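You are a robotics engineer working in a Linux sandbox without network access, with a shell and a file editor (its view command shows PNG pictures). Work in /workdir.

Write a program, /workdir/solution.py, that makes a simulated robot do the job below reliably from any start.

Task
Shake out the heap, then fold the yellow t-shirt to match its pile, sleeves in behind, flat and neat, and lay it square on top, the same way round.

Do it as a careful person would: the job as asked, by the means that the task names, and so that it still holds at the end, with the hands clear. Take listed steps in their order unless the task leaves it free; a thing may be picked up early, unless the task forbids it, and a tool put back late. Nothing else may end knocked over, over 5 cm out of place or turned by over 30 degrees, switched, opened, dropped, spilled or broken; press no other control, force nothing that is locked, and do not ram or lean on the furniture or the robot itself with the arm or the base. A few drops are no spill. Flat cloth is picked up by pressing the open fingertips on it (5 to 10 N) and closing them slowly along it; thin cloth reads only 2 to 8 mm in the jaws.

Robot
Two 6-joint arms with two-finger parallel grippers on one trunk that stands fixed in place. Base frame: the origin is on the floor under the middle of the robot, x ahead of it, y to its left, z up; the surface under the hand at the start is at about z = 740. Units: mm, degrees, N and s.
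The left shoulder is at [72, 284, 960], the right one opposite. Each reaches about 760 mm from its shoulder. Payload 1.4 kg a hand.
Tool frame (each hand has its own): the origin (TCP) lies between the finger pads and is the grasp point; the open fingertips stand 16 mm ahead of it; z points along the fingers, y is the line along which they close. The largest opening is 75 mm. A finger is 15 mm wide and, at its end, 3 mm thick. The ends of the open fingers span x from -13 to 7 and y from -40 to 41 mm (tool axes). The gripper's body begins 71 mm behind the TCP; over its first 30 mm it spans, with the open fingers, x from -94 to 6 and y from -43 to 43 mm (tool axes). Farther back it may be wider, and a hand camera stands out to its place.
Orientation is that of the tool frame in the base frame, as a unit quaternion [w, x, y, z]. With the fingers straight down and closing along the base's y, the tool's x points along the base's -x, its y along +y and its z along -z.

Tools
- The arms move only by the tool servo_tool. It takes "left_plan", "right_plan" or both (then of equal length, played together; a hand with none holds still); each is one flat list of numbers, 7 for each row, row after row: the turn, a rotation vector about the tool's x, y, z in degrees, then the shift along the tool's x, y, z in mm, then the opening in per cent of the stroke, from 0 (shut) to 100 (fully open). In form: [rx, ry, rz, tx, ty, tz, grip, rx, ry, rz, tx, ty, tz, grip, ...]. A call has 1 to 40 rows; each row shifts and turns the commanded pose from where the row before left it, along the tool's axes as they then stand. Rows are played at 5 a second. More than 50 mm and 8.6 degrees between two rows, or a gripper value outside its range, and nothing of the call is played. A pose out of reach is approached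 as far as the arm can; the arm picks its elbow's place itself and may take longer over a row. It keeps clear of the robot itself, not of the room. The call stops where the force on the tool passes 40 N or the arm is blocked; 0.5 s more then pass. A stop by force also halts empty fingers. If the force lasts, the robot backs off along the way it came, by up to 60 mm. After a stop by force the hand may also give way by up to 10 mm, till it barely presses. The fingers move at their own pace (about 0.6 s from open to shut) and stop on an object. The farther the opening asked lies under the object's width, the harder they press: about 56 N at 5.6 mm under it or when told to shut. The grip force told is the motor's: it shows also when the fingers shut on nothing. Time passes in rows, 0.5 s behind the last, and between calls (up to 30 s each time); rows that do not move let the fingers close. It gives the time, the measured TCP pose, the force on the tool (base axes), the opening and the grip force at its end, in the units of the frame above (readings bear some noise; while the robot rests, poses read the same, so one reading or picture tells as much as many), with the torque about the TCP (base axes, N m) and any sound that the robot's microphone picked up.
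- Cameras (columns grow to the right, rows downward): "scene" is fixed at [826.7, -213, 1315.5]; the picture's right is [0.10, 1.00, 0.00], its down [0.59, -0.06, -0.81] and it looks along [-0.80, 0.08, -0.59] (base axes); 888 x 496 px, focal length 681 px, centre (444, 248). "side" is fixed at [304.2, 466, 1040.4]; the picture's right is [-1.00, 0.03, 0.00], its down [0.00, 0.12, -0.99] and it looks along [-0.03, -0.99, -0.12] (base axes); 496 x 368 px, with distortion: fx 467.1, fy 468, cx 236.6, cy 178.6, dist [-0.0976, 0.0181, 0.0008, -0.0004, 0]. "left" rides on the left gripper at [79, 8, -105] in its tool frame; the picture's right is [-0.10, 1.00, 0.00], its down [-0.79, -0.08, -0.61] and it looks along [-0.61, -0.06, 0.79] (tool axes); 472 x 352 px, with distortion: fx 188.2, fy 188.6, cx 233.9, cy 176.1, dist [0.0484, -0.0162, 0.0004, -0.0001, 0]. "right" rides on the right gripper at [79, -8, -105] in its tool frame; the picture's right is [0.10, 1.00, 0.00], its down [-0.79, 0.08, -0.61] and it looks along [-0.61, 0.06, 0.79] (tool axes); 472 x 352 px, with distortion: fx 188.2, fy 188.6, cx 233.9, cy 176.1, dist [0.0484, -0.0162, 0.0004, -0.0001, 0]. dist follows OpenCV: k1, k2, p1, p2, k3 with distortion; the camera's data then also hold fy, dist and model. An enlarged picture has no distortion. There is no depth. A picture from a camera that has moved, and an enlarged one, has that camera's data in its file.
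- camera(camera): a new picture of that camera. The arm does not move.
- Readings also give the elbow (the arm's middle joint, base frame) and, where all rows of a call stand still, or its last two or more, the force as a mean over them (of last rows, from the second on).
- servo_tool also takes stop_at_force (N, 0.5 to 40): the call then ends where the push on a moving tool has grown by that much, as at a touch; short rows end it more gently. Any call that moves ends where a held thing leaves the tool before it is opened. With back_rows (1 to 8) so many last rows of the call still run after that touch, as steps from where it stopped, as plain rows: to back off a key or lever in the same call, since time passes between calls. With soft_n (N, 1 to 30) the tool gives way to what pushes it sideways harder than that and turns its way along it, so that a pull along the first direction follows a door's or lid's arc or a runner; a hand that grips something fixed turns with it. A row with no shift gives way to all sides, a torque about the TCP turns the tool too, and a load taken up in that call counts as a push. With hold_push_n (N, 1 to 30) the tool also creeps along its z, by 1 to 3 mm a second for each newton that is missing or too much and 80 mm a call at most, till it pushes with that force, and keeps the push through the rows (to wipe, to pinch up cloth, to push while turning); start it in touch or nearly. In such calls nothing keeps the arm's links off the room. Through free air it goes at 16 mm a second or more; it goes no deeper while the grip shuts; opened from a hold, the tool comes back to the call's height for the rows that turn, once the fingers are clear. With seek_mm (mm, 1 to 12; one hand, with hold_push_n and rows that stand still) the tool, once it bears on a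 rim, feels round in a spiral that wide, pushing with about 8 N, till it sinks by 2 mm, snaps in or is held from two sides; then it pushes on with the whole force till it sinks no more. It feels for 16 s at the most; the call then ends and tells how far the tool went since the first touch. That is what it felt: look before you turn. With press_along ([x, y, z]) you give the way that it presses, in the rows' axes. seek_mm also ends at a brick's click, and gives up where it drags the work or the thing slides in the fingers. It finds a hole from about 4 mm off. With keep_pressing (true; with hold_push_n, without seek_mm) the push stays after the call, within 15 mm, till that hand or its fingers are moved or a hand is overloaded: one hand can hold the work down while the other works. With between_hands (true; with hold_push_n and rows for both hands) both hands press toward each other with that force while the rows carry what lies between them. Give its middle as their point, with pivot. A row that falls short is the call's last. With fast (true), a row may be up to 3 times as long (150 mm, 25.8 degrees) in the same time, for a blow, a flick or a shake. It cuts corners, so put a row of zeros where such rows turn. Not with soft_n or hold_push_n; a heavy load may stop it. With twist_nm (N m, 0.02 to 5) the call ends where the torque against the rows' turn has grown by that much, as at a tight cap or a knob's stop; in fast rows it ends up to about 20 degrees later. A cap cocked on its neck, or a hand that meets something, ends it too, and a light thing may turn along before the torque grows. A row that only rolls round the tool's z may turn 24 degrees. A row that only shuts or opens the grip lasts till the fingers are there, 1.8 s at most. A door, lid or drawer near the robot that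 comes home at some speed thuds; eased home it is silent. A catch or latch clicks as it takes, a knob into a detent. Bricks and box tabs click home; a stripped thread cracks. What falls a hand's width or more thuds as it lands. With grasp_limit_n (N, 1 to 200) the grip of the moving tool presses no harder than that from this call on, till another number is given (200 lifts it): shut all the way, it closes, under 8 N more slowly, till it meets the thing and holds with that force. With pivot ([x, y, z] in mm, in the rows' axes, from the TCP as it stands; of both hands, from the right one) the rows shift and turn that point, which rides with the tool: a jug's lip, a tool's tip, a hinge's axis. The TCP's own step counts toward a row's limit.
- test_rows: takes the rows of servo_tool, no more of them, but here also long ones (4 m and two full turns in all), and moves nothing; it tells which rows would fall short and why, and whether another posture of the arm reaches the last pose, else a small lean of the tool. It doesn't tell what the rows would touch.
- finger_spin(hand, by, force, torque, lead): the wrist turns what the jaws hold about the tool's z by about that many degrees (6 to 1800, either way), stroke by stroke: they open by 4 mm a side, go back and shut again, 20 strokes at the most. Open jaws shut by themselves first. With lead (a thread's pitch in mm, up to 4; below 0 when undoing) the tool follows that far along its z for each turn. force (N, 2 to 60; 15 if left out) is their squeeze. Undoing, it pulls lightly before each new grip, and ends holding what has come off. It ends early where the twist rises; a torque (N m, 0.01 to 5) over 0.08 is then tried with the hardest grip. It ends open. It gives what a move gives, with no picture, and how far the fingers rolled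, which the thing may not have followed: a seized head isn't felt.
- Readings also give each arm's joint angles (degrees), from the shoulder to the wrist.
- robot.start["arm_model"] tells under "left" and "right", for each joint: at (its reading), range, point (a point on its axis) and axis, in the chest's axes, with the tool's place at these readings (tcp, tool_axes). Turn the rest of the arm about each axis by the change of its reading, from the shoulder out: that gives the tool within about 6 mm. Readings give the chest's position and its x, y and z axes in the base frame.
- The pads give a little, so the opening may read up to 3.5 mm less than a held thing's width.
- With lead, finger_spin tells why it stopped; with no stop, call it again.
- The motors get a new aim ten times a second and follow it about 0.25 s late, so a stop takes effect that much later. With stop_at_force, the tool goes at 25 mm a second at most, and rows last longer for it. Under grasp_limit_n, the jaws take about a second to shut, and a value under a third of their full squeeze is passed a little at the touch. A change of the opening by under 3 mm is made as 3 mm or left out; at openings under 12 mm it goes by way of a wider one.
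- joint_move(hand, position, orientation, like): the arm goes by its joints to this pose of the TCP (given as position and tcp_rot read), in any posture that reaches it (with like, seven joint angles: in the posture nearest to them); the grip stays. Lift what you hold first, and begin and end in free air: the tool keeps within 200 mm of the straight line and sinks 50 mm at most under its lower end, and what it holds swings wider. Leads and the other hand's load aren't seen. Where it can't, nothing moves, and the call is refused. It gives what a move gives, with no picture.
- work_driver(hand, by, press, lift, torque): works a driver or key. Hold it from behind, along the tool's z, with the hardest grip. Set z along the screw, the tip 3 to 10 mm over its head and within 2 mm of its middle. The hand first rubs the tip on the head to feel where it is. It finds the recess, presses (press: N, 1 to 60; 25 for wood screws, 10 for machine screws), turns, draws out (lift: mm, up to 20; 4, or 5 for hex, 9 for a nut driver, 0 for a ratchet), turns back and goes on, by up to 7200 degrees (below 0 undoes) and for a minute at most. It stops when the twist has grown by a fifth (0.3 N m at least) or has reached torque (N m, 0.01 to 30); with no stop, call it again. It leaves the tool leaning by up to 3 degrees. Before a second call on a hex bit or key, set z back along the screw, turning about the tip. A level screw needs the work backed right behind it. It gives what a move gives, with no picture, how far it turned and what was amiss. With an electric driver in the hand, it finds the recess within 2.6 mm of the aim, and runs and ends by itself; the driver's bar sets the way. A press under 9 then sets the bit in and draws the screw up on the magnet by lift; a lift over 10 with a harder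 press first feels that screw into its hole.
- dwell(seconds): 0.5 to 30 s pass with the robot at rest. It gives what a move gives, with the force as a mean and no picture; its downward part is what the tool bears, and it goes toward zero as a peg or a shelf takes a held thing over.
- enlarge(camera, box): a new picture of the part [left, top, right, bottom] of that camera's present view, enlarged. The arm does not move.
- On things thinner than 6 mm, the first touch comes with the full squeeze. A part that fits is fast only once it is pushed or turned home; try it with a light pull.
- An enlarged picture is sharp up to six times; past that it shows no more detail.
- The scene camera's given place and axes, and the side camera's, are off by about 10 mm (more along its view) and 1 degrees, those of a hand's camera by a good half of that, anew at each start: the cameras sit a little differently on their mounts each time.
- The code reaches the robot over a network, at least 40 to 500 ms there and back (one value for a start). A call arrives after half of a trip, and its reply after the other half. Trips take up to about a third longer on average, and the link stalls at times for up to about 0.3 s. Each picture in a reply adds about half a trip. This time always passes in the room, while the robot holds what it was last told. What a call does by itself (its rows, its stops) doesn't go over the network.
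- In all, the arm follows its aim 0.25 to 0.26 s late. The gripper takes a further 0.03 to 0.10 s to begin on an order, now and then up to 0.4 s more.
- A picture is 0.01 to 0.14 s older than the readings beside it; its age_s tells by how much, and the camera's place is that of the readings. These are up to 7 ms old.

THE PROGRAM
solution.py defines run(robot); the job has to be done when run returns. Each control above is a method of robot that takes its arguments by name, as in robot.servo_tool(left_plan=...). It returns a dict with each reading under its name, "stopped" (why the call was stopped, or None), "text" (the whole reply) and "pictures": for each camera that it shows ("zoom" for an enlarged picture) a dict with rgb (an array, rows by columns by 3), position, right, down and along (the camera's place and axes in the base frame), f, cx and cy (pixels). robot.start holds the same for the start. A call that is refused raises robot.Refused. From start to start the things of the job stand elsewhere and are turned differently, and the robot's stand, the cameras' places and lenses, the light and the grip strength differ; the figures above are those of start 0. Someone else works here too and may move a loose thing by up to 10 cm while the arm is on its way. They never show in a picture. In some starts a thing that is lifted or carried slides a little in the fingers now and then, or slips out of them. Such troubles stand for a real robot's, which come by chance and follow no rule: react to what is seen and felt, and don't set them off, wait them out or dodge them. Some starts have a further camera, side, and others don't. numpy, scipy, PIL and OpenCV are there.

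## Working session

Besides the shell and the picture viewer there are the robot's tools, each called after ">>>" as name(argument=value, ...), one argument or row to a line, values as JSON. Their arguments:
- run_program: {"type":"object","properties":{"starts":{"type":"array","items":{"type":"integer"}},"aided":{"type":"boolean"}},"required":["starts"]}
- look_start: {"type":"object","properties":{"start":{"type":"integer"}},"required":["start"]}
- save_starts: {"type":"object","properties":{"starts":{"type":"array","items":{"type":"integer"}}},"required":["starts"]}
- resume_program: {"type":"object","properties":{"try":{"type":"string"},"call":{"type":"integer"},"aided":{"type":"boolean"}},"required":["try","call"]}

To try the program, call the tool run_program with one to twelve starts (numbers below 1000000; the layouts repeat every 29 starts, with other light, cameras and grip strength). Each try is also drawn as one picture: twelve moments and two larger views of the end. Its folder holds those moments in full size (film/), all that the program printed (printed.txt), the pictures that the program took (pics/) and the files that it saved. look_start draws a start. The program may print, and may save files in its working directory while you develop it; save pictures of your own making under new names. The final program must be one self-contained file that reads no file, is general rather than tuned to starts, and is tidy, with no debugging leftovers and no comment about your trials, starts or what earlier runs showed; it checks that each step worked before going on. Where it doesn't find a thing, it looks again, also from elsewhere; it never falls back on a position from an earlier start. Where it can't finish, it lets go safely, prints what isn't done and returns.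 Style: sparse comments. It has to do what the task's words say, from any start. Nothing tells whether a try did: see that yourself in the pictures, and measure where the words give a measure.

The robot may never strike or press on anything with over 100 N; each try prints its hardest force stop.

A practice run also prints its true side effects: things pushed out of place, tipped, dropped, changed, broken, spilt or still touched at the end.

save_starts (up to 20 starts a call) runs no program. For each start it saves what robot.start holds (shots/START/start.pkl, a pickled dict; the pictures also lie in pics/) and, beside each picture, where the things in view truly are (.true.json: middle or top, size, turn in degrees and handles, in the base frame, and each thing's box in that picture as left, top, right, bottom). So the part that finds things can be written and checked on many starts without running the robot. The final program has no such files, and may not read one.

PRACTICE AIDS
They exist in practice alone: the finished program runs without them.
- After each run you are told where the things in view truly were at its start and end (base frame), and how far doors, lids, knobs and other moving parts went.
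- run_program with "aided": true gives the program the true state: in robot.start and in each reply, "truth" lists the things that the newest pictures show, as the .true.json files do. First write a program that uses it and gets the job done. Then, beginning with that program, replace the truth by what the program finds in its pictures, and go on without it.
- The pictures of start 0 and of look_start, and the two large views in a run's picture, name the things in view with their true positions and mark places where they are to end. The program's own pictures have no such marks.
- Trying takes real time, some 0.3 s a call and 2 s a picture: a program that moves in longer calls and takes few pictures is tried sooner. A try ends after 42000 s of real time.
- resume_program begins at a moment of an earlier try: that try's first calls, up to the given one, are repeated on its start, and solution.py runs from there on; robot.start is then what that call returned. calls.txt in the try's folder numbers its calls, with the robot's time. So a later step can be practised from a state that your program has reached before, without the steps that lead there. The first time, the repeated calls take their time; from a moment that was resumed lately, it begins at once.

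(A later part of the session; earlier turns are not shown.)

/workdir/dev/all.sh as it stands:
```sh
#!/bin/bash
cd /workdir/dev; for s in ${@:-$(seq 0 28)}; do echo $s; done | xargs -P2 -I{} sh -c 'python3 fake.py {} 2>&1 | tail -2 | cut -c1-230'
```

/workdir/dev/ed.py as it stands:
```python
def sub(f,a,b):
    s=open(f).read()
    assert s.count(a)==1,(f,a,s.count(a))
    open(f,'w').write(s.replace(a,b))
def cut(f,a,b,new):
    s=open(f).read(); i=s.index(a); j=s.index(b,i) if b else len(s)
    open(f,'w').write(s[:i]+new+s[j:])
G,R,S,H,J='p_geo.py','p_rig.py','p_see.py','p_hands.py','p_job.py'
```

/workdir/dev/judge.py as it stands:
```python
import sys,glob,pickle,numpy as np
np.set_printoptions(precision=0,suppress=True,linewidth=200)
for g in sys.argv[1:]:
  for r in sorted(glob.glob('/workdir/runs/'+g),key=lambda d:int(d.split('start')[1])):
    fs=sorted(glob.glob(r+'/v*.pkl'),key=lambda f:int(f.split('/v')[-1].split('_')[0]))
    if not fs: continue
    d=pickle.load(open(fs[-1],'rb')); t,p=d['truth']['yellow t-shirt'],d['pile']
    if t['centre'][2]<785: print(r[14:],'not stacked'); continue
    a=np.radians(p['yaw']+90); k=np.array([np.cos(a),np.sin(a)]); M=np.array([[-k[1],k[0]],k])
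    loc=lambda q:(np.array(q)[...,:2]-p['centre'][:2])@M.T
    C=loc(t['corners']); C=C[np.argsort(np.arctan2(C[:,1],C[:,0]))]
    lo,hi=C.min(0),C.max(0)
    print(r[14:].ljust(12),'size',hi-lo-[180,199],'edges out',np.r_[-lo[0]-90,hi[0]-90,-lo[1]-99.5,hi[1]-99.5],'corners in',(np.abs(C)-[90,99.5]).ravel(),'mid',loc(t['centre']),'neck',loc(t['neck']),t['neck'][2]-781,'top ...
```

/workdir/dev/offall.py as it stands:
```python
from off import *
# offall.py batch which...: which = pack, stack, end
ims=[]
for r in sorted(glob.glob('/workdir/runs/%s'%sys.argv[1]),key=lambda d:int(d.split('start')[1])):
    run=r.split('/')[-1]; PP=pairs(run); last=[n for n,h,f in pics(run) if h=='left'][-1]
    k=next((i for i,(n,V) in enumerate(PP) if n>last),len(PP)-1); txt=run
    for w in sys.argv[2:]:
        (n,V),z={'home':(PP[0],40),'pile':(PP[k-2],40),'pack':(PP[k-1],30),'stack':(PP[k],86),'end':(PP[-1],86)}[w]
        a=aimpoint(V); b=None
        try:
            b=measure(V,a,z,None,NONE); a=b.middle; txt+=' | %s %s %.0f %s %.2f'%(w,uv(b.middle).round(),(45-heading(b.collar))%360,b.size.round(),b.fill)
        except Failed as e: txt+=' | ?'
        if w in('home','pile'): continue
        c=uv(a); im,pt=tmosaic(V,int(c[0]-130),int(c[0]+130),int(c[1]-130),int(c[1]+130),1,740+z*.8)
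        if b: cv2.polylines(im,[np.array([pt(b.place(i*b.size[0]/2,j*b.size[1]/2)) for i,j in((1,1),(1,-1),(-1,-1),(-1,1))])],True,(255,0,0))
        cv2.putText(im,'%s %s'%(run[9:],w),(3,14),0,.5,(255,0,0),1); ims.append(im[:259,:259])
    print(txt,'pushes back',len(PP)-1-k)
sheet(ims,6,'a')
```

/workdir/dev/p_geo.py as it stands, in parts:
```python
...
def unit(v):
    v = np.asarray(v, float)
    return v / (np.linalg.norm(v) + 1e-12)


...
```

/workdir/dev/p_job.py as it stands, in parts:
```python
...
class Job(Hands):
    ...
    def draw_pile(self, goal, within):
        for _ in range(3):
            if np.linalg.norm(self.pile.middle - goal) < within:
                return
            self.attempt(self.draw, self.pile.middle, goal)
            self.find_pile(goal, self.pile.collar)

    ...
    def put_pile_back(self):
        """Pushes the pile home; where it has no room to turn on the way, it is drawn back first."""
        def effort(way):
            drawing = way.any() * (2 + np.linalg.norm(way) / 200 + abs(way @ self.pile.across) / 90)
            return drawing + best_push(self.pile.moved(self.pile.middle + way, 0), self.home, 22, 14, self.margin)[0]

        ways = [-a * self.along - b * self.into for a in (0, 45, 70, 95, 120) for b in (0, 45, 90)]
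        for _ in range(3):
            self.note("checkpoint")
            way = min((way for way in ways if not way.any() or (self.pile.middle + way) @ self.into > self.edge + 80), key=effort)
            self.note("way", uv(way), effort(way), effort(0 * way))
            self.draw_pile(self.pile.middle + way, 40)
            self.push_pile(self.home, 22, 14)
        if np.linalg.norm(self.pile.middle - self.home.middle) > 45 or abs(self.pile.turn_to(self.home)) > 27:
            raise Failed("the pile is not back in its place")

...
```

```bash
cd /workdir/dev && cat > edit2.py <<'EOF'
from ed import *
sub(J,'''self.draw_pile(self.pile.middle + way, 40)''','''self.draw_pile(self.pile.middle + way + 25 * unit(way), 55)''')
EOF
python3 edit2.py; grep -n -A3 "^def unit" p_geo.py; cat neck.py; python3 judge.py '067_*' '076_*' '077_*' '080_*' | cut -c1-170
```

```text
39:def unit(v):
40-    v = np.asarray(v, float)
41-    return v / (np.linalg.norm(v) + 1e-12)
42-
from ld import *
import re
rows=[]
for g in sys.argv[1:]:
  for r in sorted(glob.glob('/workdir/runs/'+g)):
    L=open(r+'/log.txt').read().split('\n')
    ks=[i for i,l in enumerate(L) if l.startswith('halved')]; hs=[i for i,l in enumerate(L) if 'held at [' in l]
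    if not ks or not hs: continue
    n=[int(re.search(r'#(\d+)',l).group(1)) for l in L[ks[-1]:] if l.startswith('== find')][0]
    d=load(r+'/v%03d_find.pkl'%n); t=d['truth']['yellow t-shirt']
    c=np.array(t['centre'][:2]); k=unit(np.array(t['neck'][:2])-c)
    b=measure(d['views'],c,22,k,np.zeros(GRID.shape[:2],bool))
    M=np.array([b.across,b.collar]); C=np.array(t['corners'])[:,:2]@M.T; mid=(C.min(0)+C.max(0))/2
    C=C-mid; C=C[np.argsort(np.arctan2(C[:,1],C[:,0]))]
    nk=M@t['neck'][:2]-mid
    fs=sorted(glob.glob(r+'/v*.pkl'),key=lambda f:int(f.split('/v')[-1].split('_')[0]))
    e=pickle.load(open(fs[-1],'rb')); t2,p=e['truth']['yellow t-shirt'],e['pile']
    k=toward(p['yaw']+90); M2=np.array([left_of(k),k]); loc=lambda q:(np.array(q)[...,:2]-p['centre'][:2])@M2.T
    C2=loc(t2['corners']); C2=C2[np.argsort(np.arctan2(C2[:,1],C2[:,0]))]
    red=M@(b.red.mean(0)-b.middle) if len(b.red) else [0,0]
    rows.append([*b.size,nk[0],(M@c-mid)[0],red[0],heading(C[1]-C[0]),loc(t2['neck'])[0],loc(t2['centre'])[0],(C2[0,0]+C2[1,0])/2,(C2[2,0]+C2[3,0])/2,heading(C2[1]-C2[0])])
    print(r[14:].ljust(12),np.array(rows[-1]))
np.set_printoptions(precision=1)
print('w l neck mid red foldangle | stacked: neck mid foldmid collarmid foldangle'); print(np.mean(rows,0)); print(np.std(rows,0)); np.save('neck.npy',rows)
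np.set_printoptions(precision=2); print(np.corrcoef(np.array(rows).T)[[2,6]])
067_start29  size [ 2. -8.] edges out [ 6. -4. -4. -4.] corners in [ -1.  -4.  -4. -10.  -4.  -4.   6. -40.] mid [  1. -10.] neck [-5. 76.] 7.0 top 38.0 0.3
067_start31  size [-13. -11.] edges out [-5. -8. -6. -5.] corners in [ -5.  -6.  -8.  -7. -22.  -5. -29. -12.] mid [ -1. -14.] neck [ 1. 80.] 19.0 top 44.0 0.27
067_start32  size [-1. -2.] edges out [-2.  1. -7.  5.] corners in [ -2. -19.   1.  -7.  -2.  -9. -34.   5.] mid [ 2. -9.] neck [-9. 82.] 7.0 top 37.0 0.3
067_start35  size [ 20. -29.] edges out [  1.  18.  -8. -21.] corners in [  1.  -8.  -0. -15.  18. -32. -10. -21.] mid [  7. -13.] neck [29. 75.] 18.0 top 34.0 0.3
067_start37  size [ -6. -10.] edges out [-21.  15. -10.  -0.] corners in [-21. -10.  15. -12.  11.  -5. -47.  -0.] mid [ 22. -10.] neck [23. 78.] 6.0 top 37.0 0.29
067_start38  size [9. 0.] edges out [-7. 16. -7.  7.] corners in [ -7. -27.   4.  -7.  16. -12. -58.   7.] mid [12. -7.] neck [ 4. 94.] 11.0 top 48.0 0.3
067_start39  size [ -4. -17.] edges out [-11.   7.  -4. -13.] corners in [-11. -17.  -0.  -4.   7. -13. -35. -23.] mid [ 12. -14.] neck [26. 82.] 4.0 top 36.0 0.28
067_start42  size [-11.  -4.] edges out [-8. -3. -8.  4.] corners in [ -8.  -9.  -7.  -8.  -3.   4. -17.  -1.] mid [ -0. -13.] neck [-9. 65.] 11.0 top 36.0 0.3
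067_start44  size [  4. -14.] edges out [ 18. -14.  -5. -10.] corners in [ -7.  -5. -14. -20. -41. -10.  18. -45.] mid [-13. -12.] neck [-28.  86.] 4.0 top 41.0 0.26
067_start45  size [  6. -18.] edges out [-10.  16.  -6. -13.] corners in [-12.  -6.   5.  -8.  16. -13. -10. -45.] mid [11. -9.] neck [-2. 86.] 8.0 top 36.0 0.29
067_start48  size [ 12. -26.] edges out [ -9.  21. -11. -15.] corners in [ -9. -28. -27. -11.  21. -15. -14. -16.] mid [4. 2.] neck [ 4. 90.] 8.0 top 36.0 0.27
067_start50  size [-9.  4.] edges out [-2. -7. -6.  9.] corners in [-24.  -6.  -7. -27. -13.   9.  -2. -37.] mid [ 4. -1.] neck [-16.  80.] 8.0 top 38.0 0.27
076_start30  size [-8.  4.] edges out [  2. -10. -21.  26.] corners in [  2. -25. -10. -21. -24.  26.  -4.   1.] mid [3. 8.] neck [ -3. 110.] -5.0 top 35.0 0.32
076_start33  size [ 5. -1.] edges out [-6. 11. -2.  1.] corners in [ -6.  -6. -12.  -2.  11. -16. -38.   1.] mid [  5. -15.] neck [ 1. 68.] 8.0 top 34.0 0.29
076_start34  size [-15.  -7.] edges out [ -3. -12. -17.  11.] corners in [ -3. -23. -12. -17. -25.  11. -25.   5.] mid [ -2. -12.] neck [ 1. 82.] 12.0 top 36.0 0.28
076_start36  size [-4. -4.] edges out [-15.  11.  -9.   5.] corners in [-15. -12.  -4.  -9.  11.  -4. -60.   5.] mid [ 9. -8.] neck [ 2. 87.] 11.0 top 38.0 0.3
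076_start40  size [ 25. -26.] edges out [ 18.   7.  -5. -21.] corners in [  8.  -5. -35. -20.   7. -28.  18. -21.] mid [-20. -13.] neck [-1. 75.] 12.0 top 44.0 0.28
076_start41  size [  3. -14.] edges out [ 6. -3. -7. -7.] corners in [ -7.  -7.  -3. -15. -11.  -7.   6. -37.] mid [  0. -11.] neck [-16.  81.] 6.0 top 36.0 0.29
076_start43  size [-12.  -9.] edges out [ -3. -10.  -5.  -4.] corners in [ -3. -10. -10.  -5. -23.  -5. -26.  -4.] mid [ -5. -15.] neck [-30.  80.] 9.0 top 41.0 0.29
076_start46  size [ 6. 12.] edges out [ 15.  -8. -12.  23.] corners in [ -3. -12.  -8. -27. -39.  23.  15. -14.] mid [-7.  1.] neck [-8. 87.] 6.0 top 39.0 0.3
076_start47  size [-13.   0.] edges out [ -7.  -6. -12.  12.] corners in [ -9. -12.  -6. -15. -41.  12.  -7.  -2.] mid [ -2. -10.] neck [-19.  77.] 15.0 top 36.0 0.29
076_start49 not stacked
076_start55  size [-12.  -9.] edges out [ -1. -10. -13.   4.] corners in [ -3. -18. -10. -13. -28.   4.  -1.  -4.] mid [ -1. -12.] neck [18. 83.] 12.0 top 35.0 0.3
076_start57  size [  3. -15.] edges out [ 9. -6. -9. -5.] corners in [ -6.  -9.  -6. -19. -25.  -5.   9. -36.] mid [ 4. -9.] neck [-25.  89.] 3.0 top 39.0 0.29
077_start51  size [5. 6.] edges out [ 6. -1.  9. -2.] corners in [-10.   9.  -1. -19. -25.  -2.   6. -37.] mid [ -6. -12.] neck [-26.  86.] 2.0 top 35.0 0.29
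077_start52  size [ 10. -10.] edges out [ 10.   0.  -1. -10.] corners in [ -1.  -1.   0. -10.  -6. -10.  10. -47.] mid [  1. -15.] neck [-16.  85.] 9.0 top 34.0 0.3
077_start53  size [ 10. -19.] edges out [ -9.  20.   4. -24.] corners in [ -9.  -9.  11.   4.  20. -36. -24. -24.] mid [ 17. -19.] neck [10. 83.] 6.0 top 35.0 0.3
077_start54 not stacked
077_start56  size [  1. -17.] edges out [  8.  -7. -10.  -7.] corners in [  8. -10.  -7. -11. -11.  -7.   8. -44.] mid [ -2. -12.] neck [-24.  82.] 8.0 top 36.0 0.3
077_start58  size [ 0. -3.] edges out [ 10. -10.   6.  -8.] corners in [ 10.   6. -10.  -6. -33.  -8.  -9. -19.] mid [-11. -21.] neck [-23.  79.] 9.0 top 37.0 0.3
077_start59  size [ -3. -25.] edges out [  0.  -4.   2. -27.] corners in [  0.  -6.  -5.   2.  -4. -37.  -6. -27.] mid [  0. -18.] neck [-5. 82.] 2.0 top 34.0 0.28
077_start74  size [  6. -10.] edges out [ 18. -12. -16.   7.] corners in [  3. -16. -12. -39. -24.   7.  18. -15.] mid [-9.  9.] neck [-31. 108.] -2.0 top 38.0 0.29
077_start75  size [ 20. -23.] edges out [  6.  14.  -0. -22.] corners in [  6. -17.   0.  -0.  14. -22.  -2. -30.] mid [  4. -11.] neck [-8. 83.] 7.0 top 32.0 0.31
077_start77  size [ 8. -2.] edges out [-15.  23. -11.   9.] corners in [-15. -27.  23. -11.  14.  -3. -53.   9.] mid [24. -6.] neck [33. 72.] 9.0 top 37.0 0.31
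077_start78  size [ -3. -16.] edges out [  3.  -5.  -7. -10.] corners in [ -4. -12.  -5.  -7. -15. -10.   3. -31.] mid [  1. -10.] neck [-1. 83.] 3.0 top 38.0 0.29
077_start79  size [ -1. -17.] edges out [ -7.   6.   1. -19.] corners in [-10.  -8. -12.   1.   6. -19.  -7. -42.] mid [  5. -15.] neck [-1. 75.] 8.0 top 38.0 0.28
080_start60  size [-2. -2.] edges out [  9. -11. -44.  42.] corners in [-24. -44. -11. -77. -30.  42.   9.  -1.] mid [-2. 36.] neck [-41. 120.] 6.0 top 40.0 0.25
080_start61  size [-14. -11.] edges out [-19.   6.  -1. -10.] corners in [-19.  -9.  -1.  -1.   6. -10. -35. -13.] mid [ 12. -14.] neck [15. 79.] 6.0 top 36.0 0.27
080_start62  size [ 14. -22.] edges out [ 13.   1. -15.  -7.] corners in [ 13. -18.   1. -15.  -5.  -7.   0. -32.] mid [-2. -7.] neck [-5. 89.] 5.0 top 38.0 0.3
080_start63  size [ -6. -12.] edges out [-5. -1. -8. -5.] corners in [ -5. -19.  -4.  -8.  -1.  -5. -23.  -5.] mid [ 9. -6.] neck [12. 80.] 6.0 top 37.0 0.29
080_start64  size [ 31. -30.] edges out [ 12.  19.  -6. -24.] corners in [ 12. -17.   2.  -6.  19. -25. -22. -24.] mid [  8. -10.] neck [13. 92.] 3.0 top 35.0 0.3
080_start66  size [  3. -18.] edges out [ -1.   4.   8. -26.] corners in [ -1.  -6.  -9.   8.   4. -30. -12. -26.] mid [  4. -17.] neck [-8. 78.] 6.0 top 37.0 0.29
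080_start68  size [-8. -5.] edges out [-8.  1. -7.  1.] corners in [ -8.  -7.   1. -21. -18.   1. -16.   1.] mid [ 1. -1.] neck [-22.  86.] 7.0 top 38.0 0.3
080_start70  size [-3. -1.] edges out [ 5. -9. -8.  7.] corners in [  5.  -8.  -9. -15. -13.   7. -12.   0.] mid [-4. -8.] neck [-11.  76.] 9.0 top 35.0 0.31
080_start72  size [ -3. -20.] edges out [  0.  -3.  -3. -17.] corners in [  0. -11. -13.  -3.  -3. -17.  -0. -34.] mid [ -2. -12.] neck [-8. 78.] 7.0 top 38.0 0.27
080_start80  size [-2. -1.] edges out [ 4. -7.  3. -4.] corners in [  4.   3.  -7. -11. -26.  -4. -13. -11.] mid [ -9. -20.] neck [-29.  66.] 11.0 top 40.0 0.3
080_start83  size [ 0. -1.] edges out [-10.  10. -13.  12.] corners in [-10. -17.  10. -13.   3.  -2. -41.  12.] mid [11. -9.] neck [-7. 82.] 13.0 top 36.0 0.3
080_start85  size [ 11. -11.] edges out [ 5.  7. -7. -4.] corners in [  5.  -9.  -4.  -7.   7.  -5. -30.  -4.] mid [  0. -13.] neck [-1. 80.] 10.0 top 35.0 0.3
```

```bash
cd /workdir/dev && python3 final.py && sed -n '/def put_pile_back/,/def make_room/p' ../solution.py && timeout 500 ./all.sh 0 2 19 21 2>&1 | tail -12
```

```text
unused: []
attrs never read: set()
1600 lines, longest 165
    def put_pile_back(self):
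        """Pushes the pile home; where it has no room to turn on the way, it is drawn back first."""
        def effort(way):
            drawing = way.any() * (2 + np.linalg.norm(way) / 200 + abs(way @ self.pile.across) / 90)
            return drawing + best_push(self.pile.moved(self.pile.middle + way, 0), self.home, 22, 14, self.margin)[0]

        ways = [-a * self.along - b * self.into for a in (0, 45, 70, 95, 120) for b in (0, 45, 90)]
        for _ in range(3):
            way = min((way for way in ways if not way.any() or (self.pile.middle + way) @ self.into > self.edge + 80), key=effort)
            self.draw_pile(self.pile.middle + way + 25 * unit(way), 55)
            self.push_pile(self.home, 22, 14)
        if np.linalg.norm(self.pile.middle - self.home.middle) > 45 or abs(self.pile.turn_to(self.home)) > 27:
            raise Failed("the pile is not back in its place")

    def make_room(self):
start 2 ['END'] pushes 0 slides 0
start 2 heap 57
start 0 ['END'] pushes 0 slides 0
start 0 pack 288
start 21 ['END'] pushes 0 slides 0
start 21 heap 56
start 19 ['END'] pushes 0 slides 0
start 19 pack 296
```

```bash
cd /workdir/dev && cat all.sh; tail -25 fake.py; ls /tmp/fake*/ | head; tail -n 4 /tmp/fake*0/out* 2>/dev/null | head -20
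```

```text
#!/bin/bash
cd /workdir/dev; for s in ${@:-$(seq 0 28)}; do echo $s; done | xargs -P2 -I{} sh -c 'python3 fake.py {} 2>&1 | tail -2 | cut -c1-230'
    R=S.rot(S.UP,turn)[:2,:2]
    W.shape=S.Shape(goal+R@(W.shape.neck-start),R@W.shape.down)
def halved(g,r,*a): W.state,W.shape='pack',S.Shape(W.shape.place((0,390)),-W.shape.down)
def drawn(g,r,start,goal,*a): W.pile=S.Shape(W.pile.neck+goal-start,W.pile.down)
def onto(g,r,*a): W.state='gone'
def shunted(g,r,points,most):
    z,c,_,_=S.pushed(S.as_complex(W.pile.neck),S.as_complex(W.pile.down),(160,190),*W.push); W.pile=S.Shape(S.as_point(z),S.as_point(c))
oldbest=S.best_push
def best(pile,*a):
    W.push=oldbest(pile,*a); return W.push
S.best_push=best
for n,f in dict(lane=lane,fold_edge=cut,slide=slid,fold_in_half=halved,draw=drawn,draw_onto=onto,shunt=shunted).items(): after(n,f)
after('shake_and_lay',laid,hold)
def swap(g,*a): W.A=False; W.state='long'; W.shape=S.Shape(g.spot(150,70),g.along)
def swapped(g,*a): W.state='heap'
after('change_hands',swapped,swap)
def _cal(c,v):
    for k in c.values(): k.clear=np.ones((352,472),bool); k.colour=np.log(np.array([109/142,142/127.]))
    for w in v: c[w.hand].correct(w)
    return 0.0
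S.calibrate=_cal
f=Fake(int(sys.argv[1])); S.run(f)
L=open('log.txt').read().split('\n')
print('start',sys.argv[1],[l.strip() for l in L if 'FAILED' in l or 'GAVE' in l or 'END' in l], 'pushes',sum(' push ' in l for l in L),'slides',sum('slid ' in l for l in L))
if FINAL: print('start',sys.argv[1],W.state,round(f.t))
/tmp/fake/:
c043.pkl
c047.pkl
c059.pkl
c061.pkl
c073.pkl
c075.pkl
c076.pkl
c077.pkl
c089.pkl
```

```bash
cd /workdir/dev && sed -i 's/    W.push=oldbest(pile,\*a); return W.push/    c,W.push=oldbest(pile,*a); return c,W.push/' fake.py && timeout 570 ./all.sh 0 2 19 21 2>&1 | tail -12
```

```text
start 2 ['END'] pushes 0 slides 0
start 2 gone 309
start 0 ['END'] pushes 0 slides 0
start 0 gone 353
start 19 ['END'] pushes 0 slides 0
start 19 gone 362
start 21 ['END'] pushes 0 slides 0
start 21 gone 345
```

>>> run_program(
  starts=[112,113,114,115,116,117,118,119,121,126,135,137],
)

```text
start 112: the program ran to its end; ended at 658 s after 397 calls; force stops 0; side effects: none; picture: runs/089_start112/film.png
truly, at the start (base frame, mm): yellow t-shirt middle [401.0, -243.0, 773.0], its own corners (two of the hem, then the upper outer ends) [[326.0, -189.0, 750.0], [365.0, -263.0, 741.0], [410.0, -346.0, 745.0], [432.0, -153.0, 741.0]], the middle of its top edge [488.0, -274.0, 745.0], 21% lying open; steel pot middle [198.0, -467.0, 768.0], turned 135.0 degrees; brass sieve middle [136.0, -508.0, 764.0], turned 135.0 degrees; splash ring middle [98.0, -567.0, 747.0], turned 135.0 degrees; washer lid middle [19.0, -589.0, 750.0], turned 135.0 degrees; wooden caddy middle [251.0, -675.0, 756.0], turned -135.0 degrees
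truly, at the end (base frame, mm): yellow t-shirt middle [735.0, -100.0, 792.0], its own corners (two of the hem, then the upper outer ends) [[812.0, -82.0, 790.0], [784.0, -129.0, 786.0], [764.0, -94.0, 801.0], [741.0, -102.0, 786.0]], the middle of its top edge [824.0, -134.0, 792.0], 32% lying open; door middle [475.0, 546.0, 999.0], turned to 0.0 degrees (shut 0.0, open 100.0); folded yellow t-shirt middle [751.0, -111.0, 770.0], turned -101.0 degrees; folded yellow t-shirt middle [746.0, -123.0, 750.0], turned -103.0 degrees; door lever middle [679.0, 342.0, 1021.0], turned to -0.0 degrees (shut 0.0, open 40.0)
truly, parts that move: door turns from 0 (shut) to 100 (open) degrees: 0 at the start, 0 to 0 on the way, 0 at the end; door lever turns from 0 (shut) to 40 (open) degrees: -0 at the start, -0 to -0 on the way, -0 at the end

start 113: the program ran to its end; ended at 1190 s after 786 calls; force stops 1, the hardest at 40 N; side effects: none; picture: runs/089_start113/film.png
truly, at the start (base frame, mm): yellow t-shirt middle [436.0, -279.0, 773.0], its own corners (two of the hem, then the upper outer ends) [[361.0, -224.0, 750.0], [400.0, -298.0, 741.0], [445.0, -381.0, 745.0], [468.0, -188.0, 741.0]], the middle of its top edge [524.0, -309.0, 745.0], 21% lying open; steel pot middle [233.0, -502.0, 768.0], turned 135.0 degrees; door middle [511.0, 511.0, 999.0], turned to 0.0 degrees (shut 0.0, open 100.0); brass sieve middle [171.0, -543.0, 764.0], turned 135.0 degrees; splash ring middle [133.0, -602.0, 747.0], turned 135.0 degrees; wooden caddy middle [286.0, -711.0, 756.0], turned -135.0 degrees; washer lid middle [54.0, -624.0, 750.0], turned 135.0 degrees
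truly, at the end (base frame, mm): yellow t-shirt middle [779.0, -97.0, 792.0], its own corners (two of the hem, then the upper outer ends) [[865.0, -106.0, 787.0], [830.0, -134.0, 789.0], [789.0, -104.0, 800.0], [811.0, -121.0, 788.0]], the middle of its top edge [845.0, -156.0, 790.0], 31% lying open; door middle [511.0, 511.0, 999.0], turned to 0.0 degrees (shut 0.0, open 100.0); folded yellow t-shirt middle [777.0, -112.0, 770.0], turned -125.0 degrees; folded yellow t-shirt middle [774.0, -105.0, 750.0], turned -125.0 degrees; door lever middle [715.0, 306.0, 1021.0], turned to -0.0 degrees (shut 0.0, open 40.0)
truly, parts that move: door turns from 0 (shut) to 100 (open) degrees: 0 at the start, 0 to 0 on the way, 0 at the end; door lever turns from 0 (shut) to 40 (open) degrees: -0 at the start, -0 to -0 on the way, -0 at the end

start 114: the program ran to its end; ended at 500 s after 324 calls; force stops 0; side effects: none; picture: runs/089_start114/film.png
truly, at the start (base frame, mm): yellow t-shirt middle [436.0, -279.0, 773.0], its own corners (two of the hem, then the upper outer ends) [[361.0, -224.0, 750.0], [400.0, -298.0, 741.0], [445.0, -381.0, 745.0], [468.0, -188.0, 741.0]], the middle of its top edge [524.0, -309.0, 745.0], 21% lying open; steel pot middle [233.0, -502.0, 768.0], turned 135.0 degrees; brass sieve middle [171.0, -543.0, 764.0], turned 135.0 degrees; splash ring middle [133.0, -602.0, 747.0], turned 135.0 degrees; wooden caddy middle [286.0, -711.0, 756.0], turned -135.0 degrees
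truly, at the end (base frame, mm): yellow t-shirt middle [714.0, -83.0, 793.0], its own corners (two of the hem, then the upper outer ends) [[797.0, -90.0, 789.0], [773.0, -143.0, 795.0], [731.0, -58.0, 795.0], [706.0, -100.0, 786.0]], the middle of its top edge [786.0, -141.0, 791.0], 31% lying open; door middle [511.0, 511.0, 999.0], turned to 0.0 degrees (shut 0.0, open 100.0); folded yellow t-shirt middle [721.0, -86.0, 770.0], turned -121.0 degrees; folded yellow t-shirt middle [718.0, -80.0, 750.0], turned -121.0 degrees; door lever middle [715.0, 306.0, 1021.0], turned to -0.0 degrees (shut 0.0, open 40.0)
truly, parts that move: door turns from 0 (shut) to 100 (open) degrees: 0 at the start, 0 to 0 on the way, 0 at the end; door lever turns from 0 (shut) to 40 (open) degrees: -0 at the start, -0 to -0 on the way, -0 at the end

start 115: the program ran to its end; ended at 412 s after 293 calls; force stops 0; side effects: none; picture: runs/089_start115/film.png
truly, at the start (base frame, mm): yellow t-shirt middle [434.0, -209.0, 773.0], its own corners (two of the hem, then the upper outer ends) [[509.0, -264.0, 750.0], [469.0, -190.0, 741.0], [424.0, -107.0, 745.0], [402.0, -300.0, 741.0]], the middle of its top edge [346.0, -178.0, 745.0], 21% lying open; steel pot middle [233.0, -431.0, 768.0], turned 135.0 degrees; brass sieve middle [171.0, -472.0, 764.0], turned 135.0 degrees; splash ring middle [133.0, -532.0, 747.0], turned 135.0 degrees; wooden caddy middle [286.0, -640.0, 756.0], turned -135.0 degrees; washer lid middle [54.0, -554.0, 750.0], turned 135.0 degrees
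truly, at the end (base frame, mm): yellow t-shirt middle [725.0, 5.0, 794.0], its own corners (two of the hem, then the upper outer ends) [[801.0, 0.0, 796.0], [757.0, -56.0, 789.0], [751.0, 13.0, 797.0], [718.0, -44.0, 790.0]], the middle of its top edge [779.0, -75.0, 785.0], 28% lying open; folded yellow t-shirt middle [720.0, -1.0, 770.0], turned -134.0 degrees; folded yellow t-shirt middle [723.0, 3.0, 750.0], turned -132.0 degrees; door middle [511.0, 581.0, 999.0], turned to 0.0 degrees (shut 0.0, open 100.0)
truly, parts that move: door turns from 0 (shut) to 100 (open) degrees: 0 at the start, 0 to 0 on the way, 0 at the end; door lever turns from 0 (shut) to 40 (open) degrees: -0 at the start, -0 to -0 on the way, -0 at the end

start 116: the program ran to its end; ended at 435 s after 324 calls; force stops 0; side effects: none; picture: runs/089_start116/film.png
truly, at the start (base frame, mm): yellow t-shirt middle [401.0, -243.0, 773.0], its own corners (two of the hem, then the upper outer ends) [[326.0, -189.0, 750.0], [365.0, -263.0, 741.0], [410.0, -346.0, 745.0], [432.0, -153.0, 741.0]], the middle of its top edge [488.0, -274.0, 745.0], 21% lying open; steel pot middle [198.0, -467.0, 768.0], turned 135.0 degrees; door middle [475.0, 546.0, 999.0], turned to 0.0 degrees (shut 0.0, open 100.0); brass sieve middle [136.0, -508.0, 764.0], turned 135.0 degrees; door lever middle [679.0, 342.0, 1021.0], turned to -0.0 degrees (shut 0.0, open 40.0); splash ring middle [98.0, -567.0, 747.0], turned 135.0 degrees; wooden caddy middle [251.0, -675.0, 756.0], turned -135.0 degrees; washer lid middle [19.0, -589.0, 750.0], turned 135.0 degrees
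truly, at the end (base frame, mm): yellow t-shirt middle [764.0, -104.0, 792.0], its own corners (two of the hem, then the upper outer ends) [[821.0, -140.0, 787.0], [807.0, -173.0, 793.0], [781.0, -77.0, 790.0], [772.0, -150.0, 790.0]], the middle of its top edge [830.0, -166.0, 788.0], 30% lying open; door middle [475.0, 546.0, 999.0], turned to 0.0 degrees (shut 0.0, open 100.0); folded yellow t-shirt middle [781.0, -110.0, 770.0], turned -131.0 degrees; folded yellow t-shirt middle [779.0, -105.0, 750.0], turned -131.0 degrees; door lever middle [679.0, 342.0, 1021.0], turned to -0.0 degrees (shut 0.0, open 40.0)
truly, parts that move: door turns from 0 (shut) to 100 (open) degrees: 0 at the start, 0 to 0 on the way, 0 at the end; door lever turns from 0 (shut) to 40 (open) degrees: -0 at the start, -0 to -0 on the way, -0 at the end

start 117: the program ran to its end; ended at 473 s after 293 calls; force stops 0; side effects: none; picture: runs/089_start117/film.png
truly, at the start (base frame, mm): yellow t-shirt middle [434.0, -209.0, 773.0], its own corners (two of the hem, then the upper outer ends) [[509.0, -264.0, 750.0], [469.0, -190.0, 741.0], [424.0, -107.0, 745.0], [402.0, -300.0, 741.0]], the middle of its top edge [346.0, -178.0, 745.0], 21% lying open; steel pot middle [233.0, -431.0, 768.0], turned 135.0 degrees; brass sieve middle [171.0, -472.0, 764.0], turned 135.0 degrees; splash ring middle [133.0, -532.0, 747.0], turned 135.0 degrees; wooden caddy middle [286.0, -640.0, 756.0], turned -135.0 degrees; washer lid middle [54.0, -554.0, 750.0], turned 135.0 degrees
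truly, at the end (base frame, mm): yellow t-shirt middle [769.0, -82.0, 793.0], its own corners (two of the hem, then the upper outer ends) [[827.0, -110.0, 790.0], [782.0, -128.0, 791.0], [805.0, -64.0, 795.0], [765.0, -77.0, 786.0]], the middle of its top edge [822.0, -170.0, 782.0], 30% lying open; folded yellow t-shirt middle [773.0, -96.0, 770.0], turned -143.0 degrees; folded yellow t-shirt middle [770.0, -91.0, 750.0], turned -144.0 degrees; door middle [511.0, 581.0, 999.0], turned to 0.0 degrees (shut 0.0, open 100.0); door lever middle [715.0, 377.0, 1021.0], turned to -0.0 degrees (shut 0.0, open 40.0)
truly, parts that move: door turns from 0 (shut) to 100 (open) degrees: 0 at the start, 0 to 0 on the way, 0 at the end; door lever turns from 0 (shut) to 40 (open) degrees: -0 at the start, -0 to -0 on the way, -0 at the end

start 118: the program ran to its end; ended at 413 s after 282 calls; force stops 0; side effects: none; picture: runs/089_start118/film.png
truly, at the start (base frame, mm): yellow t-shirt middle [398.0, -315.0, 773.0], its own corners (two of the hem, then the upper outer ends) [[473.0, -370.0, 750.0], [434.0, -296.0, 741.0], [389.0, -213.0, 745.0], [367.0, -406.0, 741.0]], the middle of its top edge [311.0, -285.0, 745.0], 21% lying open; steel pot middle [198.0, -537.0, 768.0], turned 135.0 degrees; brass sieve middle [136.0, -578.0, 764.0], turned 135.0 degrees; splash ring middle [98.0, -638.0, 747.0], turned 135.0 degrees; washer lid middle [19.0, -660.0, 750.0], turned 135.0 degrees
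truly, at the end (base frame, mm): yellow t-shirt middle [718.0, -172.0, 793.0], its own corners (two of the hem, then the upper outer ends) [[783.0, -243.0, 787.0], [736.0, -241.0, 794.0], [759.0, -158.0, 801.0], [707.0, -196.0, 786.0]], the middle of its top edge [777.0, -234.0, 793.0], 29% lying open; door middle [475.0, 475.0, 999.0], turned to 0.0 degrees (shut 0.0, open 100.0); folded yellow t-shirt middle [718.0, -174.0, 770.0], turned -147.0 degrees; folded yellow t-shirt middle [714.0, -170.0, 750.0], turned -146.0 degrees; door lever middle [679.0, 271.0, 1021.0], turned to -0.0 degrees (shut 0.0, open 40.0)
truly, parts that move: door turns from 0 (shut) to 100 (open) degrees: 0 at the start, 0 to 0 on the way, 0 at the end; door lever turns from 0 (shut) to 40 (open) degrees: -0 at the start, -0 to -0 on the way, -0 at the end

start 119: the program ran to its end; ended at 518 s after 294 calls; force stops 0; side effects: none; picture: runs/089_start119/film.png
truly, at the start (base frame, mm): yellow t-shirt middle [398.0, -245.0, 773.0], its own corners (two of the hem, then the upper outer ends) [[473.0, -299.0, 750.0], [434.0, -225.0, 741.0], [389.0, -142.0, 745.0], [367.0, -335.0, 741.0]], the middle of its top edge [311.0, -214.0, 745.0], 21% lying open; steel pot middle [198.0, -467.0, 768.0], turned 135.0 degrees; brass sieve middle [136.0, -508.0, 764.0], turned 135.0 degrees; wooden caddy middle [251.0, -675.0, 756.0], turned -135.0 degrees
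truly, at the end (base frame, mm): yellow t-shirt middle [732.0, -10.0, 793.0], its own corners (two of the hem, then the upper outer ends) [[847.0, -31.0, 786.0], [769.0, -57.0, 791.0], [769.0, 6.0, 800.0], [713.0, -32.0, 786.0]], the middle of its top edge [790.0, -78.0, 787.0], 29% lying open; door middle [475.0, 546.0, 999.0], turned to 0.0 degrees (shut 0.0, open 100.0); folded yellow t-shirt middle [739.0, -18.0, 770.0], turned -137.0 degrees; folded yellow t-shirt middle [741.0, -19.0, 750.0], turned -134.0 degrees; door lever middle [679.0, 342.0, 1021.0], turned to -0.0 degrees (shut 0.0, open 40.0)
truly, parts that move: door turns from 0 (shut) to 100 (open) degrees: 0 at the start, 0 to 0 on the way, 0 at the end; door lever turns from 0 (shut) to 40 (open) degrees: -0 at the start, -0 to -0 on the way, -0 at the end

start 121: the program ran to its end; ended at 424 s after 305 calls; force stops 0; side effects: none; picture: runs/089_start121/film.png
truly, at the start (base frame, mm): yellow t-shirt middle [434.0, -351.0, 773.0], its own corners (two of the hem, then the upper outer ends) [[509.0, -405.0, 750.0], [469.0, -331.0, 741.0], [424.0, -248.0, 745.0], [402.0, -441.0, 741.0]], the middle of its top edge [346.0, -320.0, 745.0], 21% lying open; steel pot middle [233.0, -573.0, 768.0], turned 135.0 degrees; brass sieve middle [171.0, -614.0, 764.0], turned 135.0 degrees; splash ring middle [133.0, -673.0, 747.0], turned 135.0 degrees; wooden caddy middle [286.0, -781.0, 756.0], turned -135.0 degrees; washer lid middle [54.0, -695.0, 750.0], turned 135.0 degrees
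truly, at the end (base frame, mm): yellow t-shirt middle [745.0, -88.0, 794.0], its own corners (two of the hem, then the upper outer ends) [[832.0, -68.0, 785.0], [784.0, -110.0, 791.0], [794.0, -75.0, 801.0], [707.0, -139.0, 788.0]], the middle of its top edge [811.0, -170.0, 782.0], 27% lying open; door middle [511.0, 440.0, 999.0], turned to 0.0 degrees (shut 0.0, open 100.0); folded yellow t-shirt middle [747.0, -104.0, 770.0], turned -135.0 degrees; folded yellow t-shirt middle [746.0, -103.0, 750.0], turned -137.0 degrees; door lever middle [715.0, 236.0, 1021.0], turned to -0.0 degrees (shut 0.0, open 40.0)
truly, parts that move: door turns from 0 (shut) to 100 (open) degrees: 0 at the start, 0 to 0 on the way, 0 at the end; door lever turns from 0 (shut) to 40 (open) degrees: -0 at the start, -0 to -0 on the way, -0 at the end

start 126: the program ran to its end; ended at 485 s after 335 calls; force stops 0; side effects: none; picture: runs/089_start126/film.png
truly, at the start (base frame, mm): yellow t-shirt middle [401.0, -314.0, 773.0], its own corners (two of the hem, then the upper outer ends) [[326.0, -260.0, 750.0], [365.0, -333.0, 741.0], [410.0, -416.0, 745.0], [432.0, -223.0, 741.0]], the middle of its top edge [488.0, -345.0, 745.0], 21% lying open; door middle [475.0, 475.0, 999.0], turned to 0.0 degrees (shut 0.0, open 100.0); steel pot middle [198.0, -537.0, 768.0], turned 135.0 degrees; door lever middle [679.0, 271.0, 1021.0], turned to -0.0 degrees (shut 0.0, open 40.0); brass sieve middle [136.0, -578.0, 764.0], turned 135.0 degrees
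truly, at the end (base frame, mm): yellow t-shirt middle [681.0, -137.0, 793.0], its own corners (two of the hem, then the upper outer ends) [[739.0, -157.0, 790.0], [716.0, -186.0, 790.0], [709.0, -134.0, 799.0], [689.0, -151.0, 791.0]], the middle of its top edge [754.0, -202.0, 785.0], 30% lying open; door middle [475.0, 475.0, 999.0], turned to 0.0 degrees (shut 0.0, open 100.0); folded yellow t-shirt middle [681.0, -143.0, 770.0], turned -129.0 degrees; folded yellow t-shirt middle [678.0, -137.0, 750.0], turned -130.0 degrees; door lever middle [679.0, 271.0, 1021.0], turned to -0.0 degrees (shut 0.0, open 40.0)
truly, parts that move: door turns from 0 (shut) to 100 (open) degrees: 0 at the start, 0 to 0 on the way, 0 at the end; door lever turns from 0 (shut) to 40 (open) degrees: -0 at the start, -0 to -0 on the way, -0 at the end

start 135: the program ran to its end; ended at 938 s after 554 calls; force stops 0; side effects: none; picture: runs/089_start135/film.png
truly, at the start (base frame, mm): yellow t-shirt middle [365.0, -349.0, 773.0], its own corners (two of the hem, then the upper outer ends) [[290.0, -295.0, 750.0], [330.0, -369.0, 741.0], [375.0, -452.0, 745.0], [397.0, -259.0, 741.0]], the middle of its top edge [453.0, -380.0, 745.0], 21% lying open; steel pot middle [163.0, -573.0, 768.0], turned 135.0 degrees; brass sieve middle [100.0, -614.0, 764.0], turned 135.0 degrees; splash ring middle [62.0, -673.0, 747.0], turned 135.0 degrees; wooden caddy middle [216.0, -781.0, 756.0], turned -135.0 degrees; door lever middle [644.0, 236.0, 1021.0], turned to -0.0 degrees (shut 0.0, open 40.0)
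truly, at the end (base frame, mm): yellow t-shirt middle [767.0, -197.0, 793.0], its own corners (two of the hem, then the upper outer ends) [[841.0, -209.0, 791.0], [810.0, -247.0, 786.0], [795.0, -184.0, 789.0], [747.0, -241.0, 793.0]], the middle of its top edge [836.0, -251.0, 798.0], 30% lying open; door middle [440.0, 440.0, 999.0], turned to 0.0 degrees (shut 0.0, open 100.0); door lever middle [644.0, 236.0, 1021.0], turned to -0.0 degrees (shut 0.0, open 40.0); folded yellow t-shirt middle [773.0, -195.0, 770.0], turned -121.0 degrees; folded yellow t-shirt middle [770.0, -186.0, 750.0], turned -122.0 degrees
truly, parts that move: door lever turns from 0 (shut) to 40 (open) degrees: -0 at the start, -0 to -0 on the way, -0 at the end; door turns from 0 (shut) to 100 (open) degrees: 0 at the start, 0 to 0 on the way, 0 at the end

start 137: the program ran to its end; ended at 507 s after 330 calls; force stops 0; side effects: none; picture: runs/089_start137/film.png
truly, at the start (base frame, mm): yellow t-shirt middle [365.0, -349.0, 773.0], its own corners (two of the hem, then the upper outer ends) [[290.0, -295.0, 750.0], [330.0, -369.0, 741.0], [375.0, -452.0, 745.0], [397.0, -259.0, 741.0]], the middle of its top edge [453.0, -380.0, 745.0], 21% lying open; steel pot middle [163.0, -573.0, 768.0], turned 135.0 degrees
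truly, at the end (base frame, mm): yellow t-shirt middle [709.0, -223.0, 793.0], its own corners (two of the hem, then the upper outer ends) [[771.0, -246.0, 787.0], [740.0, -293.0, 794.0], [728.0, -201.0, 797.0], [725.0, -258.0, 786.0]], the middle of its top edge [777.0, -291.0, 792.0], 29% lying open; door middle [440.0, 440.0, 999.0], turned to 0.0 degrees (shut 0.0, open 100.0); folded yellow t-shirt middle [711.0, -226.0, 770.0], turned -130.0 degrees; folded yellow t-shirt middle [706.0, -224.0, 750.0], turned -133.0 degrees; door lever middle [644.0, 236.0, 1021.0], turned to -0.0 degrees (shut 0.0, open 40.0)
truly, parts that move: door turns from 0 (shut) to 100 (open) degrees: 0 at the start, 0 to 0 on the way, 0 at the end; door lever turns from 0 (shut) to 40 (open) degrees: -0 at the start, -0 to -0 on the way, -0 at the end
```

```bash
cd /workdir/dev && mkdir -p old/c20b && cp p_*.py old/c20b/ && cp ../solution.py old/c20b/solution_089.py && cmp ../solution.py ../runs/089_start112/solution.py && for r in ../runs/089_*; do echo "$r: $(cat $r/printed.txt)"; done; timeout 550 python3 offall.py '089_*' home pack stack end
```

```text
../runs/089_start112: 
../runs/089_start113: 
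../runs/089_start114: 
../runs/089_start115: 
../runs/089_start116: 
../runs/089_start117: 
../runs/089_start118: 
../runs/089_start119: 
../runs/089_start121: 
../runs/089_start126: 
../runs/089_start135: 
../runs/089_start137: 
089_start112 | home [473. 615.] 54 [166. 196.] 0.95 | pack [ 63. 498.] 180 [184. 185.] 0.91 | stack [309. 505.] 171 [180. 180.] 0.96 | end [458. 591.] 57 [193. 171.] 0.94 pushes back 7
089_start113 | home [465. 610.] 81 [162. 193.] 0.94 | pack [ 68. 513.] 178 [191. 187.] 0.92 | stack [306. 519.] 167 [182. 180.] 0.97 | end [467. 604.] 84 [182. 185.] 0.95 pushes back 2
089_start114 | home [438. 564.] 72 [165. 197.] 0.94 | pack [ 65. 500.] 181 [187. 192.] 0.95 | stack [302. 503.] 182 [179. 185.] 0.95 | end [444. 556.] 76 [179. 191.] 0.95 pushes back 3
089_start115 | home [487. 504.] 93 [164. 195.] 0.94 | pack [ 23. 464.] 195 [169. 188.] 0.93 | stack [252. 531.] 183 [170. 176.] 0.95 | end [506. 507.] 92 [182. 186.] 0.93 pushes back 2
089_start116 | home [465. 641.] 91 [167. 198.] 0.94 | pack [ 59. 450.] 175 [193. 184.] 0.92 | stack [297. 432.] 169 [189. 183.] 0.92 | end [464. 623.] 85 [183. 184.] 0.94 pushes back 2
089_start117 | home [484. 609.] 95 [163. 194.] 0.93 | pack [ 29. 475.] 182 [188. 187.] 0.90 | stack [271. 492.] 178 [180. 180.] 0.95 | end [481. 601.] 102 [180. 184.] 0.94 pushes back 3
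089_start118 | home [369. 610.] 98 [157. 195.] 0.95 | pack [ 43. 500.] 189 [182. 184.] 0.93 | stack [269. 540.] 181 [175. 182.] 0.94 | end [375. 623.] 105 [175. 188.] 0.95 pushes back 1
089_start119 | home [511. 550.] 86 [162. 194.] 0.94 | pack [ 62. 477.] 181 [178. 188.] 0.94 | stack [303. 483.] 172 [168. 182.] 0.97 | end [507. 539.] 92 [168. 180.] 0.93 pushes back 4
089_start121 | home [456. 588.] 90 [160. 194.] 0.94 | pack [ 35. 556.] 182 [158. 199.] 0.91 | stack [282. 571.] 175 [173. 179.] 0.94 | end [448. 588.] 94 [166. 194.] 0.90 pushes back 2
089_start126 | home [390. 588.] 80 [162. 193.] 0.95 | pack [ 56. 518.] 185 [182. 187.] 0.91 | stack [298. 551.] 177 [177. 171.] 0.98 | end [378. 574.] 87 [176. 186.] 0.95 pushes back 2
089_start135 | home [377. 686.] 72 [164. 193.] 0.95 | pack [ 56. 533.] 181 [170. 189.] 0.95 | stack [292. 540.] 162 [168. 187.] 0.93 | end [404. 671.] 79 [161. 194.] 0.93 pushes back 3
089_start137 | home [332. 650.] 91 [162. 192.] 0.94 | pack [ 61. 518.] 180 [184. 190.] 0.94 | stack [302. 525.] 169 [180. 184.] 0.94 | end [337. 651.] 84 [186. 191.] 0.93 pushes back 3
```

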